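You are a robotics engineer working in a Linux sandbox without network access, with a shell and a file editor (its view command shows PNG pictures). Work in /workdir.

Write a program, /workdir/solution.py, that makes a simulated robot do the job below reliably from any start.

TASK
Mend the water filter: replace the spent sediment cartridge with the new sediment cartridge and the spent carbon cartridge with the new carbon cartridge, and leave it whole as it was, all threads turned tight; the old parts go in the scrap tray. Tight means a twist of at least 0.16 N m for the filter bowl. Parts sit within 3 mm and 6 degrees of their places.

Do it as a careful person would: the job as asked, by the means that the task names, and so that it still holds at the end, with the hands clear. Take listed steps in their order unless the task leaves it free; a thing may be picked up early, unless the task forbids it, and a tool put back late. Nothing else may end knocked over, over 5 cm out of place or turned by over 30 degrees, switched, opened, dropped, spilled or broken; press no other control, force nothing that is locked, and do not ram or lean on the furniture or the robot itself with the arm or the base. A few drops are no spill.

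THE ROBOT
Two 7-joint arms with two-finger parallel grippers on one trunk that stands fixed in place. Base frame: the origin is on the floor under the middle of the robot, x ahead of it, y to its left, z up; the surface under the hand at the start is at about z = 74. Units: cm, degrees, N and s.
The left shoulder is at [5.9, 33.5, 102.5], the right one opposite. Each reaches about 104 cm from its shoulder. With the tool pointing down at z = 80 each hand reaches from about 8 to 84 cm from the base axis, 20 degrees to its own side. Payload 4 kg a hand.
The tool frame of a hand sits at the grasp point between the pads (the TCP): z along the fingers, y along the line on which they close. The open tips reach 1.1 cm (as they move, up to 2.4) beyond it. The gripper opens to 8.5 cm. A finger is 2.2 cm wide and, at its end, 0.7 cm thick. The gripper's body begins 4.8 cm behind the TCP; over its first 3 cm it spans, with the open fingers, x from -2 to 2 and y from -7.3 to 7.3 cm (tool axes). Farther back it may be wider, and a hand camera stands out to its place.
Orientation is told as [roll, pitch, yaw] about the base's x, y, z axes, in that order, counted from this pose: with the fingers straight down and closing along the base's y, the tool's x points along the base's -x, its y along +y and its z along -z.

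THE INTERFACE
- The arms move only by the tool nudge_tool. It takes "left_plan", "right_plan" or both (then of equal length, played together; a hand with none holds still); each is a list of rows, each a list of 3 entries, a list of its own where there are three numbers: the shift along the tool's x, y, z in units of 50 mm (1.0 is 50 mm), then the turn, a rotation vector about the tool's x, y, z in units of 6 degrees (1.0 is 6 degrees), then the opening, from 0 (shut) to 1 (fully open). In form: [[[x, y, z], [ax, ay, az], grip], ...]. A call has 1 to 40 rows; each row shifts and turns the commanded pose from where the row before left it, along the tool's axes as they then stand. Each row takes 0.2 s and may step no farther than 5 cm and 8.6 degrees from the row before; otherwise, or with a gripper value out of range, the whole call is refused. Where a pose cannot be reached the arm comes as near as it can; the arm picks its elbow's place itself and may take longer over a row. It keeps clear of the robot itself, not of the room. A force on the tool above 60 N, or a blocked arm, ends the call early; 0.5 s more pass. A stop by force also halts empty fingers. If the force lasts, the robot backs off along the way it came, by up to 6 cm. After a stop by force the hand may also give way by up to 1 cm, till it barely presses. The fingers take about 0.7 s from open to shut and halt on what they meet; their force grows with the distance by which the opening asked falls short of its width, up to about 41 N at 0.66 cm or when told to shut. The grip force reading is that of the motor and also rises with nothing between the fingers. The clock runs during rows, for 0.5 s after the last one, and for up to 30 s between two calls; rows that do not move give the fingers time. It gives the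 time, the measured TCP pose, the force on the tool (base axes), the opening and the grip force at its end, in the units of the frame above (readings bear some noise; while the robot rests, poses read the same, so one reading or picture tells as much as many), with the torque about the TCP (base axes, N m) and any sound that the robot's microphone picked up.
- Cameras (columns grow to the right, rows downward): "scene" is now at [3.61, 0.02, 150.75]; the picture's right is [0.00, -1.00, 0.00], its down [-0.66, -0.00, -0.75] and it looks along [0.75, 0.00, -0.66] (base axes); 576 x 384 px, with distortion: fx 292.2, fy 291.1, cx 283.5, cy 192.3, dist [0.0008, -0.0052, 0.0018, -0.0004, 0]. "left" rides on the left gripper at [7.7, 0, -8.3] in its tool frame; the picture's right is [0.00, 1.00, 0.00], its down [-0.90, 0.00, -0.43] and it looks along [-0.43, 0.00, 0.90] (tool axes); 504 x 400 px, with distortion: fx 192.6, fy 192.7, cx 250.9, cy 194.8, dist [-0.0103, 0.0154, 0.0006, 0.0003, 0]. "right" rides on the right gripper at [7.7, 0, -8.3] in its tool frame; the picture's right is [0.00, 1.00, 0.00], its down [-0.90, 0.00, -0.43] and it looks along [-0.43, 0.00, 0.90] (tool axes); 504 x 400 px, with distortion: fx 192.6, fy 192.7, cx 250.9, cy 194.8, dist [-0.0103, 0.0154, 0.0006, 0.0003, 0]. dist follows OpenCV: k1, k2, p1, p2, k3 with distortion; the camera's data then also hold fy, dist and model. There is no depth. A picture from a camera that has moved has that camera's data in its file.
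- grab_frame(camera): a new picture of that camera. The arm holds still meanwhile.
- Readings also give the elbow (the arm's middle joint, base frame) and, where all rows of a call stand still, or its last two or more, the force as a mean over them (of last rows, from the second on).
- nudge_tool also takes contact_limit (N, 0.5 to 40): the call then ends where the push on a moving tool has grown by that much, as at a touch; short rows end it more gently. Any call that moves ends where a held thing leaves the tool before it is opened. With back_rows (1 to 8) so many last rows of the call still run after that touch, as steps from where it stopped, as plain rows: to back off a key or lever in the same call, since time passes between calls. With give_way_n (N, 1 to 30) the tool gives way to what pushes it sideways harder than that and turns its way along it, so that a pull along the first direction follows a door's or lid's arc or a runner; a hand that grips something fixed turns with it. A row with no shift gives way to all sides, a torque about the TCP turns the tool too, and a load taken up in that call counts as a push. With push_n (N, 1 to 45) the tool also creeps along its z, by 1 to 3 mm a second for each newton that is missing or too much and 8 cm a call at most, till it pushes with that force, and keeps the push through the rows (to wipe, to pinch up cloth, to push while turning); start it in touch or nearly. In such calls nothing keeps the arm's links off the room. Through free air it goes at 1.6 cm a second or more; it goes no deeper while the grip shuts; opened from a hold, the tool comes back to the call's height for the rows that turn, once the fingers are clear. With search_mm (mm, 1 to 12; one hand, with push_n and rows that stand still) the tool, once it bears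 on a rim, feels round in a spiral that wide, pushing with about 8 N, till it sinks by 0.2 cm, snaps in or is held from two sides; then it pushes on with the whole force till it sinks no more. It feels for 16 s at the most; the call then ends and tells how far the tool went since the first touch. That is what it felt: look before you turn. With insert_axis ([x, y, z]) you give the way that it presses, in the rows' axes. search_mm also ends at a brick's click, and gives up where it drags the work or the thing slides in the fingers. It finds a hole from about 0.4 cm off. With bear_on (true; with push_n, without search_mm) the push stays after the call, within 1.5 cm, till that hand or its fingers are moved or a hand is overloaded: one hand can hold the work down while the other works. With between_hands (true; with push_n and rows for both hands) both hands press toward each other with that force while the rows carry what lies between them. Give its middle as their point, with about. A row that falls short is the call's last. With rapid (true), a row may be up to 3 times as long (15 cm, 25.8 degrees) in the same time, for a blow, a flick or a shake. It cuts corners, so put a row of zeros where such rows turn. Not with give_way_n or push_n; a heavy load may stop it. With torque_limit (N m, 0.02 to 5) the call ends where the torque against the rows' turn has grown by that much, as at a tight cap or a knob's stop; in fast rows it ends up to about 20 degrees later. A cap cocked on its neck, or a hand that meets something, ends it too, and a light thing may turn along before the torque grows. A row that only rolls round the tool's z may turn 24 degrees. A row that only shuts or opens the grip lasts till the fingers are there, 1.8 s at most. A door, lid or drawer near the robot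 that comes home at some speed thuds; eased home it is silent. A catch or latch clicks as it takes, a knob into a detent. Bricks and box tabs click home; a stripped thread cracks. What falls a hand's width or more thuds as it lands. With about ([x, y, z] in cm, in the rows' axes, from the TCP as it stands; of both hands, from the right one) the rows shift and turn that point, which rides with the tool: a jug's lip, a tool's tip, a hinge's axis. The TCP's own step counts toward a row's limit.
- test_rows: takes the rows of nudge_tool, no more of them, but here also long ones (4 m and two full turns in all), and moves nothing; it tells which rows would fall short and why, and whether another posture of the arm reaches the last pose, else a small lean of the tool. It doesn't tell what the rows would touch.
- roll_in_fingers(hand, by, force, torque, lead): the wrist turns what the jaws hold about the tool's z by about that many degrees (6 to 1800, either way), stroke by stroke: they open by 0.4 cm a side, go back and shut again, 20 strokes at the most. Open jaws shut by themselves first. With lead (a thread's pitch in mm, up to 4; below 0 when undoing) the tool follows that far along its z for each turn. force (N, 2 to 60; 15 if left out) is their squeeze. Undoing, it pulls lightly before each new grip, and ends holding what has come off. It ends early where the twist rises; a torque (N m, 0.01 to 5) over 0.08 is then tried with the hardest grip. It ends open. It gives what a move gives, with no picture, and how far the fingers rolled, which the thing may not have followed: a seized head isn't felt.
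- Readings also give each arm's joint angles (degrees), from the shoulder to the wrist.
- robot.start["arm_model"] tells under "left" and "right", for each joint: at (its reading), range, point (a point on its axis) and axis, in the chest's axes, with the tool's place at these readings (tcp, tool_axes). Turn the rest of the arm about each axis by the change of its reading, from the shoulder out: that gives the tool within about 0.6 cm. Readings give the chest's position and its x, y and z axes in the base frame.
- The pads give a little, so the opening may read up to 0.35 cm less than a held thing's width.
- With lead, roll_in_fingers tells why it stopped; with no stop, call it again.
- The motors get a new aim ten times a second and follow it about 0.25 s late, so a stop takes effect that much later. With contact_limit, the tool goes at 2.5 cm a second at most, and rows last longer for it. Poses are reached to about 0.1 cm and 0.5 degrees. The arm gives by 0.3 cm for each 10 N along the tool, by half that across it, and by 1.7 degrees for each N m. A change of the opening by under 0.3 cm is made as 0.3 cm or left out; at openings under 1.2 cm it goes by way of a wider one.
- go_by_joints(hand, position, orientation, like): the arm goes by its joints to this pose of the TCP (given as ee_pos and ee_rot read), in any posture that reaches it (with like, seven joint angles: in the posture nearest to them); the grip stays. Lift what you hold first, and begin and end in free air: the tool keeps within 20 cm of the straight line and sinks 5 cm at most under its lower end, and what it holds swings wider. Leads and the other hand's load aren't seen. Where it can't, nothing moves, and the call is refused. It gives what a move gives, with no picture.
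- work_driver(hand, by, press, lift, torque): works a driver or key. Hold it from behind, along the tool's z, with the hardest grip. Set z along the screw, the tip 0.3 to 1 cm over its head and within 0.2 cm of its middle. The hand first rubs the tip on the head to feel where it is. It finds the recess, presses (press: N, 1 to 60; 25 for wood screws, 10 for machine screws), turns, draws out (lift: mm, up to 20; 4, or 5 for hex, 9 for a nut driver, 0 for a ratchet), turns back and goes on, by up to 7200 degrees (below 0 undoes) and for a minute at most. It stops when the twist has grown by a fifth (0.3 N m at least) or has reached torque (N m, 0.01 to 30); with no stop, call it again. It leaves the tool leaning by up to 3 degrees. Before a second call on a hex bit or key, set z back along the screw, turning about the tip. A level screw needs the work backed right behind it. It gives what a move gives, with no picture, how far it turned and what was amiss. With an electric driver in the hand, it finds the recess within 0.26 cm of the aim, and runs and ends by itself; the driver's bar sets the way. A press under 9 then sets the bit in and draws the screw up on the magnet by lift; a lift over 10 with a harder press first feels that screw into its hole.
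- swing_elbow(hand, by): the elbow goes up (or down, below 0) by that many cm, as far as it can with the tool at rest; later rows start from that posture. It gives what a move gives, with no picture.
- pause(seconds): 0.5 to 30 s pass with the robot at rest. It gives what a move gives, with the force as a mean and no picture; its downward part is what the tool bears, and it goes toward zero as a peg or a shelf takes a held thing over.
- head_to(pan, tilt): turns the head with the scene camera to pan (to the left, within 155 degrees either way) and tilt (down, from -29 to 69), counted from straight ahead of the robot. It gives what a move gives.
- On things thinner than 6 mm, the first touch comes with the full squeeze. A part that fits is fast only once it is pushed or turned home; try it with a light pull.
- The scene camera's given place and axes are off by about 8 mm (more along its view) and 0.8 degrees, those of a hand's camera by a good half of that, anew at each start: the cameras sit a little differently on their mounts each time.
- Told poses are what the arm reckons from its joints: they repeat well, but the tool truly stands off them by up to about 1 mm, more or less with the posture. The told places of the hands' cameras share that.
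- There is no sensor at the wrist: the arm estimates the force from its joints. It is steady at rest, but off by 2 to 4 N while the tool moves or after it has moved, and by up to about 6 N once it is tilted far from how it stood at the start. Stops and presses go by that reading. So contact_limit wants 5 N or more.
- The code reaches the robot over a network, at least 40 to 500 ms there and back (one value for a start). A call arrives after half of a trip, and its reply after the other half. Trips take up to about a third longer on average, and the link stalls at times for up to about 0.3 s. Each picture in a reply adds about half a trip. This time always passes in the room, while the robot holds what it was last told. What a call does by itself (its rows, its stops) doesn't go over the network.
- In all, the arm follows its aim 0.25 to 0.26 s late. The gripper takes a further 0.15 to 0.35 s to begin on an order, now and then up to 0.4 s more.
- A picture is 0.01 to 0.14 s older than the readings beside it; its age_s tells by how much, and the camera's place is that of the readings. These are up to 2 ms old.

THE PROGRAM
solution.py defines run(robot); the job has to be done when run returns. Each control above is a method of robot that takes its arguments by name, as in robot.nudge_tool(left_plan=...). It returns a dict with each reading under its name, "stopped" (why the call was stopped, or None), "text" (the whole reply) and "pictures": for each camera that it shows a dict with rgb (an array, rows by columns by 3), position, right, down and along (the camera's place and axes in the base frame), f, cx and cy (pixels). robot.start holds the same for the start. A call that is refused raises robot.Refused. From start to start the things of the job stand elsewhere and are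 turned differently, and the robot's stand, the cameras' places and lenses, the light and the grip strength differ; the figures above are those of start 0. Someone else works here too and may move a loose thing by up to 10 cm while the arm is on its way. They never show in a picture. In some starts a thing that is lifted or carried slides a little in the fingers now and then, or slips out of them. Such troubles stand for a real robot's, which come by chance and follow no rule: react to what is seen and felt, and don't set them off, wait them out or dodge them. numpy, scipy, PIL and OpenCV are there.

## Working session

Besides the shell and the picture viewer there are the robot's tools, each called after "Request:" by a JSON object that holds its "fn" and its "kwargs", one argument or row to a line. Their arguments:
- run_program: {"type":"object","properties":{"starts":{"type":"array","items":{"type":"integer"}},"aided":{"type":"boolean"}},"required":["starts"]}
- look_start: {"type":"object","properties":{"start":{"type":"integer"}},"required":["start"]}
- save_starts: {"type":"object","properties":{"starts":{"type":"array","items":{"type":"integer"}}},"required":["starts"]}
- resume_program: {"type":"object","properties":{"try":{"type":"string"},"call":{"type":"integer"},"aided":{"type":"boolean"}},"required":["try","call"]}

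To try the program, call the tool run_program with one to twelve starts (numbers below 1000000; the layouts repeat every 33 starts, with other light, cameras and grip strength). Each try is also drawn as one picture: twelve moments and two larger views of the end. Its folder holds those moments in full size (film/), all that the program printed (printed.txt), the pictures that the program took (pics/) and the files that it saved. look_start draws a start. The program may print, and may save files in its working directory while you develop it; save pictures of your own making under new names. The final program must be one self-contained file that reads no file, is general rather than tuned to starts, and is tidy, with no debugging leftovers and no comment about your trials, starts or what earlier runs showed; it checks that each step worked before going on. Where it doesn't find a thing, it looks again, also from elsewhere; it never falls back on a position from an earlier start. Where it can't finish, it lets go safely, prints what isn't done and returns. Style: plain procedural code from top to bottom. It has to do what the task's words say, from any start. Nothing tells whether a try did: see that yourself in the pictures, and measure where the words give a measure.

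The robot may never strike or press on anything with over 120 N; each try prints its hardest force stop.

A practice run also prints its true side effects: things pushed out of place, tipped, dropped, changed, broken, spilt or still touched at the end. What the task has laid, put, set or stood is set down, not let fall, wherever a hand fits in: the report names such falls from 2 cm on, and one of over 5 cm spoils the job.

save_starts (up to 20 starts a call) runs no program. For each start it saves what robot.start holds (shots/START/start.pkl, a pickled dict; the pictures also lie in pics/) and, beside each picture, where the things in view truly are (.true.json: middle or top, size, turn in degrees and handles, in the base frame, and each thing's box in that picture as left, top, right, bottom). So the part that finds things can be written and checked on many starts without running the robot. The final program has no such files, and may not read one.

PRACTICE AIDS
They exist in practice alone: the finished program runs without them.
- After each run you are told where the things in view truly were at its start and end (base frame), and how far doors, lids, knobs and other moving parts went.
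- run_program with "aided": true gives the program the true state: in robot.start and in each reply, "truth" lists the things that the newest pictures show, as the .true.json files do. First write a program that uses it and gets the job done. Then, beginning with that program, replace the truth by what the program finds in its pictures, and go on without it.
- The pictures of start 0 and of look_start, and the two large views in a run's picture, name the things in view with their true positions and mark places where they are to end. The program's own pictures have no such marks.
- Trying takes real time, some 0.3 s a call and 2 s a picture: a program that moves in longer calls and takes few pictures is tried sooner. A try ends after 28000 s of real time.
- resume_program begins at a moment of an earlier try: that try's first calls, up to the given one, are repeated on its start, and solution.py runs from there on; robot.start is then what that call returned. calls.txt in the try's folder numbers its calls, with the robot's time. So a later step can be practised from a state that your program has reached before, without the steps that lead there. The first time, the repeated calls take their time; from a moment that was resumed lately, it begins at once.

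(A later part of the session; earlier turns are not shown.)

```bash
    return lean, heading_of((Rotation.from_rotvec(-lean).as_matrix() @ axes @ DOWN)[:, 0])


def routes(hand, goal, goal_axes):
    """Clear paths to a pose, from the straightest to those that go up and draw back towards the shoulder."""
    start, start_axes = pose(hand)
    (lean, spin), (goal_lean, goal_spin) = lean_and_spin(start_axes), lean_and_spin(goal_axes)
    balls = balls_of(hand, max(reading(hand, 'grip_width'), arms[hand]['opening']))
    for up, back in ((0, 0), (4, 0), (0, 6), (5, 8), (10, 12), (5, 18), (14, 22)):
        for turn in wrapped(goal_spin - spin) + np.array([0, -360, 360]):
            count = int(np.clip(max(np.linalg.norm(goal - start) / 4, abs(turn) / 7, np.linalg.norm(goal_lean - lean) * 9, up + back), 2, 36))
            share = np.linspace(0, 1, count + 1)[:, None]
            places = start + share * (goal - start)
            bulge = np.minimum(4 * np.minimum(share, 1 - share), 1)
            places = places + bulge * (up * UP + back * unit((arms[hand]['shoulder'] - places) * [1, 1, 0]))
            axes = Rotation.from_rotvec(lean + share * (goal_lean - lean)).as_matrix() @ turn_about(UP, spin + share[:, 0] * turn) @ DOWN
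            span, bend, _ = posture(hand, places, axes)
            if abs(rolls_along(hand, places, axes)[-1]) > 200 or span.max() > MAX_SPAN + 0.5 or bend.max() > 120:
                continue
            gaps, floor = clearance(balls, places, axes, all_but(hand)), lowest(balls, places, axes)
            if gaps.min() > min(2.0, gaps[0] - 0.1, gaps[-1] - 0.1) and floor.min() > min(HEADROOM, floor[0], floor[-1]) - 0.5:
                yield list(zip(places[1:], axes[1:]))


def follow_route(hand, place, axes, onward=()):
    """Take the first route that the arm can follow, and the onward poses after it; False if there is none."""
    for path in routes(hand, place, axes):
        if within_reach(hand, rows_through(hand, path + list(onward), 99, 170)):
            play(hand, rows_through(hand, path) + [row(hand)])
            return True
    return False


def pointing_down(hand, place, roll, lean=0.0):
    """Tool axes over a place with this roll of the wrist, the fingers leaning away from the shoulder."""
    heading = heading_of(place - arms[hand]['shoulder'])
    return turn_about(level(heading - 90), lean) @ turn_about(UP, heading + 180 - roll) @ DOWN


def resting_place(hand):
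    return arms[hand]['shoulder'] + [30, 11 * HANDS[hand], -2]


def park(hand, roll=None):
    """Take a hand off to its own side, out of the way and out of the scene camera's view."""
    place = resting_place(hand)
    if roll is None and np.linalg.norm(pose(hand)[0] - place) < 3:
        return
    rise(hand)
    axes = pointing_down(hand, place, np.clip(wrist_roll(hand), -120, 120) if roll is None else roll)
    if roll is None and follow_route(hand, place, axes):
        return
    if roll is None:
        follow_route(hand, pose(hand)[0] * [0.8, 1, 0] + 102 * UP, pose(hand)[1])
    command('go_by_joints', hand=hand, position=place.tolist(), like=arms[hand]['easy'] + [0, 60, 0],
            orientation=Rotation.from_matrix(axes @ DOWN).as_euler('xyz', degrees=True).tolist())


def travel(hand, place, axes, onward=()):
    """Bring a hand to a pose above the things, from which it can go on to the onward poses."""
    for other in HANDS.keys() - {hand}:
        park(other)
    if np.linalg.norm(pose(hand)[0] - place) > 3:
        rise(hand)
    if not follow_route(hand, place, axes, onward):
        park(hand)
        park(hand, roll=0)
        if not follow_route(hand, place, axes, onward):
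            raise Mishap(f'the {hand} arm finds no way to {place.round()}')


E
cat > p_3plan.py <<'E'
# ---------------------------------------------------------------- keeping track of the things

def view_from_above(hand, target, roll):
    """A picture of a spot on the table, taken with this roll of the wrist."""
    target = np.r_[target[:2], TABLE + 3]
    distance = np.linalg.norm((target - arms[hand]['shoulder'])[:2])
    axes = pointing_down(hand, target, roll, np.degrees(np.arcsin(np.clip((distance - 58) / 48, 0, 0.7))))
    place = target - 17 * axes[:, 2]
    arms[hand]['opening'] = FULL_OPENING
    balls = gripper_balls(FULL_OPENING)
    place = place + max(HEADROOM + 1 - lowest(balls, place, axes), 0) * UP
    for _ in range(8):
        if clearance(balls, place, axes, [things['leaflet']]) < 3 or posture(hand, place, axes)[0] > MAX_SPAN - 1:
            place = place - 2 * unit((place - arms[hand]['shoulder']) * [1, 1, 0])
    travel(hand, place, axes)
    return look(hand)


def views_from_above(hand, target, rolls):
    return [view_from_above(hand, target, roll) for roll in np.multiply(rolls, np.copysign(1, wrist_roll(hand)))]


def confirm(views, name):
    """Measure a thing again near where it is thought to be; False if it is not seen there."""
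    found, sure = measure(views, name, model_of(name), leeway(5, 1) if name in FURNITURE else leeway(5, 1, 2, 0.2))
    if sure < SURE and name in FURNITURE:
        found, sure = search(views, name)
    if sure >= SURE:
        believe(name, found)
    return sure >= SURE


def confirm_mounted(views, name):
    """Mount a part if the views show it in its place on the manifold."""
    home = in_socket(name)
    found, sure = measure(views, name, home, leeway(0, 0.3, 2, 0.7))
    off = found['centre'] - home['centre']
    if sure >= SURE and np.linalg.norm(off[:2]) < 0.5 and abs(off[2]) < 0.7 and found['axes'][2, 2] > 0.99:
        mount(name)
    return mounted(name)


def inspect(name):
    """Find a thing with a hand's camera: where it is thought to be, where it was, then all over the table."""
    thing = things[name]
    sweep = [np.array([x, y, TABLE], float) for x, y in ((55, 0), (55, -28), (75, -25), (72, 0), (75, 25), (55, 28))]
    hints = [spot for spot in [thing['centre']] + thing.pop('was', []) if abs(spot[1]) < 60]
    for spot in hints + sweep:
        views = views_from_above('left' if spot[1] > 0 else 'right', spot, (70, -70))
        if name not in FURNITURE and np.linalg.norm(spot - things['manifold']['centre']) < 20:
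            if confirm(views, 'manifold') and confirm_mounted(views, name):
                return
        found, sure = search(views, name)
        if sure >= SURE and np.linalg.norm((found['centre'] - spot)[:2]) > 10:
            views = views_from_above('left' if found['centre'][1] > 0 else 'right', found['centre'], (70, -70))
            found, sure = search(views, name)
        if sure >= SURE:
            believe(name, found)
            return
    raise Mishap(f'the {name} is nowhere to be seen')


def survey():
    """Look over the whole table and note roughly where anything that has moved is now."""
    for hand in HANDS:
        park(hand)
    state['overview'] = view = look('scene')
    for name, thing in things.items():
        if thing['holder']:
            continue
        found, sure = measure([view], name, model_of(name), leeway(3, 1))
        if not thing['rough'] and sure >= SURE and np.linalg.norm(found['centre'] - thing['centre']) < 1.2:
            continue
        found, sure = search([view], name)
        thing.update(rough=True, was=[thing['centre']])
        if sure > 0.35:
            believe(name, found, rough=True)


def calibrate(hand):
    """Measure the manifold from three sides, and with it how the hand's camera sits on its mount."""
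    mounts[hand] = np.zeros(6)
    views = views_from_above(hand, things['manifold']['centre'], (130, 15, -100))
    guess, _ = search(views, 'manifold')
    if guess:
        found, sure = measure(views, 'manifold', guess, leeway(10, 2), calibrate=hand, reaches=(12, 8, 6, 4, 3, 2.5, 2.5))
        if sure >= 0.72:
            believe('manifold', found)
            arms[hand]['calibrated'] = True
            return views
    mounts[hand] = np.zeros(6)
    inspect('manifold')
    raise Mishap(f'the {hand} camera did not get three like views of the manifold')


def tell_sockets_apart(views):
    """Of the two spent cartridges, the sediment one is the warmer in colour."""
    cool = [np.median([sample(view['cool'], project(view, things[f'spent {kind}']['centre'] + np.outer(np.linspace(0, 4, 9), UP)))
                       for view in views]) for kind in SOCKETS]
    if cool[0] > cool[1]:
        believe('manifold', shifted(things['manifold'], np.r_[np.pi * UP, 0, 0, 0]))


def get_bearings():
    """Calibrate all three cameras on the manifold."""
    if abs(things['manifold']['centre'][1]) > 60:
        inspect('manifold')
    for hand in HANDS:
        if not arms[hand]['calibrated']:
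            tell_sockets_apart(calibrate(hand))
    for hand in HANDS:
        park(hand)
    measure([look('scene')], 'manifold', model_of('manifold'), leeway(0.1, 0.05), calibrate='scene', reaches=(12, 8, 6, 4, 3, 2.5))
    survey()
    state['oriented'] = True


# ---------------------------------------------------------------- choosing grips and poses

def grip(name, slant, depth):
    """A part's centre and axes in the tool frame.

    Its axis crosses the fingers at this depth beyond the TCP; with a positive slant its foot points
    towards the camera's side.
    """
    axes = turn_about([0, 1, 0], slant) @ DOWN
    return depth * UP - (1.5 if name in CARTRIDGES else 6.1) * axes[:, 2], axes


def grips(name):
    """The ways to hold a part for carrying: (cost, slant, depth, opening)."""
    slants = {0: 0, 20: 0, 35: 0, 45: 0, 55: 0, 70: 0.5, 90: 1, -35: 2, -45: 2, -55: 2}
    depths = {0.6: 0, 1.55: 0.3, 2.1: 2.5} if name in CARTRIDGES else {0.0: 0, 0.8: 0.5}
    return [(a + b + c, slant, depth, width_of(name) + play) for slant, a in slants.items()
            for depth, b in depths.items() for play, c in ((2.4, 0), (1.3, 1.5))]


def width_of(name):
    return 3.0 if name in CARTRIDGES else 4.25


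def goals(name, where):
    """Poses in which a part may be put down: (cost, centre, axes)."""
    thing = things[name]
    if where == 'here':
        ends = (1, -1) if name in CARTRIDGES and not mounted(name) else (1,)
        return [(0, thing['centre'], axes_around(end * thing['axes'][:, 2])) for end in ends]
    if where == 'socket':
        return [(0, in_socket(name)['centre'], np.eye(3))]
    others = all_but(name)
    if where == 'tray':
        place, axes = pose('tray')
        found = []
        for heading in range(0, 360, 15):
            for aside in (-3.0, -2.0, 0.0, 2.0, 3.0):
                centre = place + aside * level(heading + 90) + 1.9 * UP
                line = centre + np.outer(np.linspace(-4.5, 4.5, 7), level(heading))
                to_wall = (np.array([7.7, 6.2]) - np.abs((line - place) @ axes)[:, :2]).min() - 1.5
                to_rest = distance_to_things([t for t in others if t is not things['tray']], line).min() - 1.5
                if min(to_wall, to_rest) > 0.2:
                    found.append((2 * ramp(min(to_wall, to_rest), 1.5, 0) + 0.6 * (aside == 0), centre, axes_around(level(heading))))
        return found
    spots, room = free_room(state['overview'])
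    room = np.minimum(room, distance_to_things(others, spots + 2 * UP))
    for spot in state['bad spots']:
        room = np.minimum(room, np.linalg.norm(spots - spot, axis=1))
    to_sockets = np.min([np.linalg.norm((spots - in_socket(f'{kind} bowl')['centre'])[:, :2], axis=1) for kind in SOCKETS], axis=0)
    costs = (0.6 * np.maximum(10 - room, 0) + 0.3 * np.maximum(18 - to_sockets, 0) + 9 * (room < 4.5)
             + 0.05 * np.linalg.norm(spots - in_socket(name)['centre'], axis=1) + 0.1 * np.maximum(spots[:, 0] - 60, 0))
    best = np.argsort(costs)[:40]
    flat = [(costs[k] + 6, spots[k] + (1.5 if name in CARTRIDGES else 2.9) * UP, axes_around(level(heading)))
            for k in best[::4] for heading in (-20, 20, 160, 200)]
    return flat if name in CARTRIDGES else flat + [(costs[k], spots[k], np.eye(3)) for k in best]


def best_pose(hand, name, local, opening, targets, least_rise=7.0):
    """The cheapest tool pose that has a part, held like this, at one of the targets; None if there is none."""
    if not targets:
        return None
    spins = turn_about(UP, np.arange(0, 360, 7.5))
    extra, centres, target_axes = (np.repeat(column, len(spins), axis=0) for column in zip(*targets))
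    axes = target_axes @ np.tile(spins, (len(targets), 1, 1)) @ local[1].T
    usable = (axes[:, 2, 2] < -0.5) & (np.abs(axes[:, 2, 1]) < 0.45)
    extra, centres, axes = extra[usable], centres[usable], axes[usable]
    places, ways = centres - axes @ local[0], way_out(axes)
    balls = np.vstack([gripper_balls(opening), gripper_balls(width_of(name))])
    floor = lowest(balls, places, axes)
    wanted = HEADROOM - np.minimum(floor, lowest(load_balls(things[name]['solids'], *local), places, axes))
    rises = np.minimum(wanted, room_to_rise(hand, places, axes, ways))
    low, high = posture(hand, places, axes), posture(hand, places + rises[:, None] * ways, axes)
    span, bend, roll = np.maximum(np.abs(low), np.abs(high))
    costs = (extra + (np.arccos(np.clip(-axes[:, 2, 2], -1, 1)) / 0.8) ** 2 + 6 * np.abs(axes[:, 2, 1]) + 0.15 * (wanted - rises)
             + 1.5 * ramp(span, 64, MAX_SPAN) + 2 * ramp(low[0], 68, MAX_SPAN) + 2 * ramp(bend, 95, 112)
             + 2 * ramp(np.minimum(low[1], high[1]), 30, 10) + 3 * ramp(roll, 125, 175) + 0.002 * np.abs(high[2] - wrist_roll(hand))
             + 0.6 * state['setbacks'] * state['dice'].random(len(axes)))
    costs[(floor < TABLE + 0.05) | (rises < np.minimum(wanted, least_rise)) | (low[0] > MAX_SPAN) | (bend > 112) | (roll > 172)] = np.inf
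    order = np.argsort(costs)[:min(np.isfinite(costs).sum(), 48)]
    if not len(order):
        return None
    way_down = places[order] + np.multiply.outer([0, 0.15, 0.35, 0.65, 1], rises[order, None] * ways[order])
    near = [thing for thing in all_but(name) if np.linalg.norm(thing['centre'] - places[order], axis=1).min() < 45]
    gaps = clearance(balls, way_down, axes[order], near).min(0)
    bulk = clearance(balls[balls[:, 3] > 1.1], way_down, axes[order], near).min(0)
    totals = np.where((gaps > 0.05) & (bulk > 0.5), costs[order] + ramp(gaps, 0.8, 0) + 3 * ramp(bulk, 3, 0.5), np.inf)
    k = order[totals.argmin()]
    if np.isfinite(totals.min()):
        return dict(cost=totals.min(), hand=hand, local=local, opening=opening, place=places[k], axes=axes[k], rise=rises[k])
    return None


def rise_needed(name, at_socket):
    """A bowl has to pass over the top of the cartridge."""
    return 9.8 if at_socket and name not in CARTRIDGES else 7.0


def plan_carry(name, where):
    """The hand, grip and pose that serve best both for taking a part and for putting it down."""
    here, there = goals(name, 'here'), goals(name, where)
    picks = [(cost, best_pose(hand, name, grip(name, slant, depth), opening, here, rise_needed(name, mounted(name))))
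             for hand in HANDS for cost, slant, depth, opening in grips(name)]
    best, least = None, np.inf
    for cost, pick in sorted(((cost + pick['cost'], pick) for cost, pick in picks if pick), key=lambda pair: pair[0]):
        if cost + min((target[0] for target in there), default=0) > least:
            break
        drop = best_pose(pick['hand'], name, pick['local'], width_of(name) + 1.6, there, rise_needed(name, where == 'socket'))
        if drop and cost + drop['cost'] < least:
            best, least = pick, cost + drop['cost']
    return best


def plan_turning(name):
    """A grip for turning a bowl on its socket: from straight above if an arm reaches so, else leaning."""
    for slant in (0, -20, -32):
        plans = [best_pose(hand, name, grip(name, slant, 0.0), 6.4, goals(name, 'here'), rise_needed(name, True)) for hand in HANDS]
        if any(plans):
            return min(filter(None, plans), key=lambda plan: plan['cost'])
    raise Mishap(f'the {name} is out of reach')


E
cat > p_4job.py <<'E'
# ---------------------------------------------------------------- taking and putting down

def aim_at(plan, centre, axis):
    """Adjust a plan's pose so that the part in it has this centre and axis."""
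    now = plan['axes'] @ plan['local'][1][:, 2]
    plan['axes'] = Rotation.from_rotvec(np.cross(now, axis * np.sign(now @ axis))).as_matrix() @ plan['axes']
    plan['place'] = centre - plan['axes'] @ plan['local'][0]


def above(plan, height):
    return plan['place'] + height * way_out(plan['axes']), plan['axes']


def reach_for(name, plan):
    """Bring the open fingers round a part, looking at it twice on the way down."""
    hand, thing = plan['hand'], things[name]
    arms[hand]['opening'] = plan['opening']
    travel(hand, *above(plan, plan['rise']), onward=[above(plan, -0.5)])
    for height in (6.0, 0.0):
        before = thing['centre']
        if not confirm([look(hand)], 'manifold' if mounted(name) else name):
            thing['rough'] = not mounted(name)
            raise Mishap(f'the {name} is not where it was')
        if np.linalg.norm(thing['centre'] - before) > 1.5:
            raise Mishap(f'the {name} has moved')
        aim_at(plan, thing['centre'], thing['axes'][:, 2])
        settle_at(hand, *above(plan, plan['rise'] if height else 6.0))
        short = feel_way(hand, *above(plan, height))
        if short > (0.4 if height or mounted(name) else 1.1):
            raise Mishap(f'something is in the way to the {name}')
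    if short > 0.25:
        play(hand, rows_through(hand, [(pose(hand)[0] + 0.35 * UP, plan['axes'])]))


def close_on(hand, name):
    set_opening(hand, 0)
    if abs(reading(hand, 'grip_width') - width_of(name)) > 0.5:
        things[name]['rough'] = not mounted(name)
        raise Mishap(f'the fingers missed the {name}')


def lift(name, hand):
    """Lift the part between the fingers, which have centred it; False if it is held back."""
    place, axes = pose(hand)
    thing = things[name]
    foot_down = np.copysign(1, -thing['axes'][:, 2] @ axes[:, 2])
    along = unit(thing['axes'][:, 2] @ axes * [1, 0, 1]) * (foot_down if name in CARTRIDGES else 1)
    if feel_way(hand, place + 2.2 * way_out(axes), axes) > 0.8:
        settle_at(hand, place, axes)
        return False
    thing.update(holder=hand, local=((thing['centre'] - place) @ axes * [1, 0, 1],
                                     np.column_stack([np.cross([0, 1, 0], along), [0, 1, 0], along])))
    follow_holders()
    rise(hand)
    return True


def pick(name, where):
    """Take a part so that it can be put there, or failing that, on a handier spot of the table."""
    for things[name]['bound for'] in (where, 'table'):
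        plan = plan_carry(name, things[name]['bound for'])
        if plan:
            break
    else:
        raise Mishap(f'no hand can take the {name}')
    reach_for(name, plan)
    close_on(plan['hand'], name)
    if not lift(name, plan['hand']):
        raise Mishap(f'the {name} does not come up')


def measure_in_hand(view, name):
    """See how a part sits in the fingers now, for it may have slid; False if that cannot be made out."""
    thing = things[name]
    x, y, z = pose(thing['holder'])[1].T
    turn, shift = (0.12, 0.7) if name in CARTRIDGES else (0.03, 0.5)
    freedom = np.array([np.r_[turn * y, 0, 0, 0], np.r_[0, 0, 0, shift * x], np.r_[0, 0, 0, shift * z],
                        np.r_[0, 0, 0, 0.05 * y], np.r_[0.01 * x, 0, 0, 0], np.r_[0.01 * z, 0, 0, 0]])
    best, surest = measure([view], name, thing, freedom)
    if surest < 0.75:
        for slide in (-2.5, -1.2, 0, 1.2):
            for swing in (-0.4, -0.2, 0, 0.2, 0.4):
                found, sure = measure([view], name, shifted(thing, np.r_[swing * y, slide * thing['axes'][:, 2]]), freedom)
                if sure > surest + 0.1:
                    best, surest = found, sure
    if surest >= SURE:
        believe(name, best)
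    return surest >= SURE


def hover_over_goal(name, where):
    """Bring a held part over its goal, as both are seen from there."""
    thing = things[name]
    hand = thing['holder']
    measure_in_hand(look(hand), name)
    for _ in range(4):
        plan = best_pose(hand, name, thing['local'], width_of(name) + 1.6, goals(name, where), rise_needed(name, where == 'socket'))
        if not plan:
            thing['bound for'] = 'table'
            raise Mishap(f'the {name} cannot be brought to the {where} as it is held')
        travel(hand, *above(plan, plan['rise']), onward=[above(plan, -0.5)])
        view = look(hand)
        goal = plan['place'] + plan['axes'] @ plan['local'][0]
        measure_in_hand(view, name)
        moved = np.linalg.norm(thing['local'][0] - plan['local'][0]) + 5 * np.linalg.norm(thing['local'][1] - plan['local'][1])
        if where != 'table':
            base = 'tray' if where == 'tray' else 'manifold'
            place, axes = pose(base)
            if not confirm([view], base):
                raise Mishap(f'the {base} is not where it was')
            moved += np.linalg.norm(pose(base)[0] - place) + 5 * np.linalg.norm(pose(base)[1] - axes)
        if moved < 1.2:
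            axis = plan['axes'] @ plan['local'][1][:, 2]
            plan['local'] = thing['local']
            aim_at(plan, in_socket(name)['centre'] if where == 'socket' else goal, axis)
            settle_at(hand, *above(plan, plan['rise']))
            return plan
    raise Mishap(f'the {where} or the {name} keeps moving')


def lower_into_socket(name, plan):
    """Lower a part to just over the socket's neck, look once more, and feel it home."""
    hand = plan['hand']
    if feel_way(hand, *above(plan, 2.6)) > 0.4:
        raise Mishap(f'the {name} is stopped high over its socket')
    for attempt in range(9):
        view = look(hand)
        measure_in_hand(view, name)
        if not confirm([view], 'manifold') or np.linalg.norm(in_socket(name)['centre'] - things[name]['centre']) > 5:
            raise Mishap('the manifold is not where it was')
        plan['local'] = things[name]['local']
        aim_at(plan, in_socket(name)['centre'] + 0.25 * (attempt > 1) * level(attempt * 154), UP)
        settle_at(hand, *above(plan, 2.6))
        short = feel_way(hand, *above(plan, 0), beyond=0.7)
        if -0.5 < short < (0.6 if name in CARTRIDGES else 0.3):
            return
        play(hand, rows_through(hand, [above(plan, 2.6)], 1.5))
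    things[name]['bound for'] = 'table'
    raise Mishap(f'the {name} does not go home')


def put(name):
    """Put the held part where it is bound for, let go, and see that it stays."""
    thing = things[name]
    hand, where = thing['holder'], thing['bound for']
    plan = hover_over_goal(name, where)
    if where == 'socket':
        lower_into_socket(name, plan)
    elif feel_way(hand, *above(plan, 0), beyond=1.2) > (1.5 if where == 'tray' else 0.5):
        state['bad spots'].append(thing['centre'])
        raise Mishap(f'something is under the {name}')
    thing.update(holder=None, rough=True)
    set_opening(hand, plan['opening'])
    rise(hand)
    views = [look(hand)]
    if where == 'socket':
        confirm_mounted(views, name)
    else:
        confirm(views, name)


# ---------------------------------------------------------------- the bowls' threads

def twist_rows(hand, degrees, step, pitch=0.0):
    """Rows that turn the tool about the vertical, clockwise from above, sinking by pitch for each turn."""
    axes = pose(hand)[1]
    axis = UP if axes[2, 2] < -0.998 else -axes[2]
    angles = np.linspace(0, degrees, int(abs(degrees) / step) + 2)
    shifts = np.diff(np.outer(angles * pitch / 360, axis).round(2), axis=0)
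    turns = np.diff(np.outer(angles, axis).round(1), axis=0)
    return [row(hand, shift, turn) for shift, turn in zip(shifts, turns)]


def room_to_twist(hand, name, way):
    """How many degrees the tool can turn about the vertical, clockwise (way 1) or back (-1)."""
    place, axes = pose(hand)
    angles = np.arange(0, 312, 4.0)
    places, turned = np.tile(place, (len(angles), 1)), turn_about(UP, -way * angles) @ axes
    span, bend, _ = posture(hand, places, turned)
    free = (way * rolls_along(hand, places, turned) < 156) & (span < max(span[0] + 0.2, MAX_SPAN - 1.5)) & (bend < 112)
    free &= clearance(gripper_balls(6.0), places, turned, [t for t in all_but(name) if t['holder'] != 'manifold' or kind_of(name) not in t['name']]) > 0.2
    room = angles[max(np.argmin(np.append(free, False)) - 1, 0)]
    while room > 10 and not within_reach(hand, twist_rows(hand, way * room, 20)):
        room *= 0.8
    return room


def twist_borne(hand):
    """Let go of the bowl; returns the twist that the fingers bore, free of the reading's offset."""
    gripping = command('pause', seconds=0.5)[f'{hand}_ft_torque'][2]
    set_opening(hand, 5.9)
    return abs(gripping - command('pause', seconds=0.5)[f'{hand}_ft_torque'][2])


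def wind_back(hand, name, way):
    """Turn the open hand back and grip the bowl anew; returns the length of the stroke that can follow."""
    upright = pose(hand)[1][2, 2] < -0.998
    play(hand, twist_rows(hand, -way * room_to_twist(hand, name, -way), 23.5 if upright else 8))
    stroke = room_to_twist(hand, name, way)
    if stroke < 30:
        raise Mishap(f'there is no room to turn the {name}')
    close_on(hand, name)
    return stroke


def raise_bowl(name, degrees):
    """Note that a bowl has been turned clockwise by so much."""
    things[name]['turned'] += degrees
    mount(name, BOWL_HOME + np.clip(THREAD - things[name]['turned'], 0, THREAD + 200) * PITCH / 360)


def unscrew(name):
    """Undo a bowl and lift it off."""
    bowl = things[name]
    plan = plan_turning(name)
    hand = plan['hand']
    reach_for(name, plan)
    bowl['tight'] = False
    for _ in range(30):
        stroke = min(wind_back(hand, name, -1), max(bowl['turned'] + 110, 20))
        play(hand, twist_rows(hand, -stroke, 8, PITCH))
        raise_bowl(name, -stroke)
        if bowl['turned'] < -100:
            if lift(name, hand):
                bowl.update({'turned': 0.0, 'cocked': False, 'bound for': 'table'})
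                return
            raise_bowl(name, 300)
        if twist_borne(hand) > 0.2:
            raise_bowl(name, stroke)
    raise Mishap(f'the {name} does not come off')


def tighten(name):
    """Screw a bowl down, slowly near its seat, until the fingers bear the twist that is asked."""
    bowl = things[name]
    plan = plan_turning(name)
    hand = plan['hand']
    reach_for(name, plan)
    stroke = 0
    while bowl['turned'] < THREAD + 700:
        if stroke < 15:
            stroke = wind_back(hand, name, 1)
        elif arms[hand]['opening']:
            close_on(hand, name)
        ahead = THREAD - 50 - bowl['turned']
        degrees, step, limit = (min(stroke, ahead), 8, 0.55) if ahead > 5 else (min(stroke, 39), 1, 0.35)
        before, torque = pose(hand)[1], reading(hand, 'ft_torque')[2]
        stopped = play(hand, twist_rows(hand, degrees, step, PITCH), torque_limit=limit)
        if stopped:
            degrees += wrapped(-heading_of((pose(hand)[1] @ before.T)[:, 0]) - degrees + 150) - 150
        raise_bowl(name, degrees)
        stroke -= degrees
        if (stopped or stroke < 15 or abs(reading(hand, 'ft_torque')[2] - torque) > 0.2) and twist_borne(hand) >= TIGHT:
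            break
    else:
        bowl['cocked'] = True
        raise Mishap(f'the {name} turns without getting tight')
    rise(hand)
    views = [look(hand)]
    confirm(views, 'manifold')
    home = in_socket(name, BOWL_HOME)
    found, sure = measure(views, name, home, leeway(0, 0.05, 0, 0.7))
    if bowl['turned'] < THREAD / 2 and (sure < SURE or found['centre'][2] - home['centre'][2] > 0.4):
        bowl['cocked'] = True
        raise Mishap(f'the {name} went tight before it was down')
    bowl.update(tight=True, turned=THREAD)
    mount(name, BOWL_HOME)


# ---------------------------------------------------------------- the job

def next_step():
    """What is to be done next, by what is known of the things: (words, function, arguments), or None."""
    if not state['oriented']:
        return 'find the filter', get_bearings, ()
    for name in filter(None, map(load_of, HANDS)):
        return f"put the {name} down ({things[name]['bound for']})", put, (name,)
    for name, thing in things.items():
        if thing['rough'] and name != 'leaflet':
            return f'look at the {name}', inspect, (name,)
    for kind in SOCKETS:
        bowl, spent, new = f'{kind} bowl', f'spent {kind}', f'new {kind}'
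        if mounted(bowl) and (not mounted(new) or things[bowl]['cocked']):
            return f'unscrew the {bowl}', unscrew, (bowl,)
        if not in_tray(spent):
            return f'take the {spent} cartridge', pick, (spent, 'tray')
        if not mounted(new):
            return f'take the {new} cartridge', pick, (new, 'socket')
        if not mounted(bowl):
            return f'take the {bowl}', pick, (bowl, 'socket')
        if not things[bowl]['tight']:
            return f'tighten the {bowl}', tighten, (bowl,)
    if not state['checked']:
        return 'look the work over', check_work, ()
    return None


def check_work():
    survey()
    state['checked'] = True


def recover():
    """Free the hands from what they do not carry, and look at the table anew."""
    for hand in HANDS:
        if not load_of(hand) and arms[hand]['opening'] < 1:
            set_opening(hand, max(reading(hand, 'grip_width') + 1.6, 4.0))
    survey()


def let_go_safely():
    """Set down whatever is still held, and take the hands away."""
    for hand in HANDS:
        name = load_of(hand)
        try:
            if name:
                things[name]['bound for'] = 'table'
                put(name)
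        except Mishap:
            place, axes = pose(hand)
            things[name]['holder'] = None
            feel_way(hand, place - (place[2] - TABLE) * UP, axes)
            set_opening(hand, FULL_OPENING)
        park(hand)


def report():
    for kind in SOCKETS:
        for done, words in ((in_tray(f'spent {kind}'), f'the spent {kind} cartridge is not in the scrap tray'),
                            (mounted(f'new {kind}'), f'the new {kind} cartridge is not in its socket'),
                            (things[f'{kind} bowl']['tight'], f'the {kind} bowl is not screwed on tight')):
            if not done:
                print('Not done:', words)


def set_up(robot):
    """Read the arms' sizes, and list the things as yet far off the table."""
    state.update({'robot': robot, 'readings': robot.start, 'oriented': False, 'checked': False, 'setbacks': 0,
                  'bad spots': [], 'dice': np.random.default_rng(0)})
    for hand in HANDS:
        model = robot.start['arm_model'][hand]
        joints = np.array([model['point'][1], model['point'][3], model['point'][5], model['tcp']])
        arms[hand] = dict(shoulder=joints[0] @ np.array(robot.start['chest axes']) + robot.start['chest position'],
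                          lengths=np.linalg.norm(np.diff(joints, axis=0), axis=1), easy=list(model['at'][:4]),
                          roll_sign=np.sign(np.dot(model['axis'][6], model['tool_axes'][2])), opening=FULL_OPENING, calibrated=False)
    for name in [*FURNITURE, *CARTRIDGES, 'sediment bowl', 'carbon bowl']:
        things[name] = dict(new_thing(solids_of(name), [0, 500, TABLE], turn_about(UP, -90)), name=name)
    things['leaflet'].update(centre=np.array([0, 500, TABLE + 13.2]), axes=turn_about(UP, -90) @ turn_about([1, 0, 0], 60))
    for kind in SOCKETS:
        mount(f'spent {kind}')
        mount(f'{kind} bowl', BOWL_HOME)
        things[f'{kind} bowl'].update(turned=THREAD, tight=True, cocked=False)


def run(robot):
    set_up(robot)
    command('head_to', pan=0, tilt=53)
    unsettled = True
    for _ in range(90):
        try:
            if unsettled:
                recover()
                unsettled = False
            step = next_step()
            if not step:
                break
            words, action, arguments = step
            print(f"{state['readings']['time_s']:.0f} s: {words}")
            action(*arguments)
            if action in (put, tighten):
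                state['setbacks'] = 0
        except Mishap as mishap:
            print('   ', mishap)
            unsettled = True
            state['setbacks'] += 1
            if state['setbacks'] > 7:
                break
    try:
        let_go_safely()
    except Mishap as mishap:
        print('   ', mishap)
    report()
E
python3 - <<'E'
s=open('/workdir/dev/p_0head.py').read()
s=s.replace("FULL_OPENING = 8.5\n","FULL_OPENING = 8.5\nMAX_SPAN = 72.4                # from shoulder to wrist, short of a straight elbow\nSURE = 0.55                    # the least figure for which a fitted thing counts as seen\n")
open('/workdir/dev/p_0head.py','w').write(s)
E
cat > build.sh <<'E'
cd /workdir/dev; cat p_0head.py p_1see.py p_2arm.py p_3plan.py p_4job.py > final.py; cat final.py "$@" > ../solution.py; wc -l final.py
E
sh build.sh
cat > t5.py <<'E'
exec(open('tv.py').read().replace("exec(open('/workdir/dev/p_0head.py').read()); exec(open('/workdir/dev/p_1see.py').read())","exec(open('final.py').read())"))
ims=[]
for d in sorted(glob.glob('../runs/012*')):
    wood_tint.clear(); v=load(d+'/s0.pkl'); sp,room=free_room(v)
    im=cv2.resize(v['rgb'][...,::-1].astype(np.uint8),None,fx=2,fy=2)
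    for p,r in zip(project(v,sp),room):
        if r>0: cv2.circle(im,tuple((p*2).astype(int)),2,(0,255,0) if r>=8 else (0,255,255) if r>4.5 else (255,0,0),-1)
    ims.append(im[200:600,200:950])
ims.append(ims[0]*0)
cv2.imwrite('../m1.png',np.vstack([np.hstack(ims[i:i+3]) for i in (0,3,6)]))
E
python3 t5.py
```

```text
1365 final.py
```

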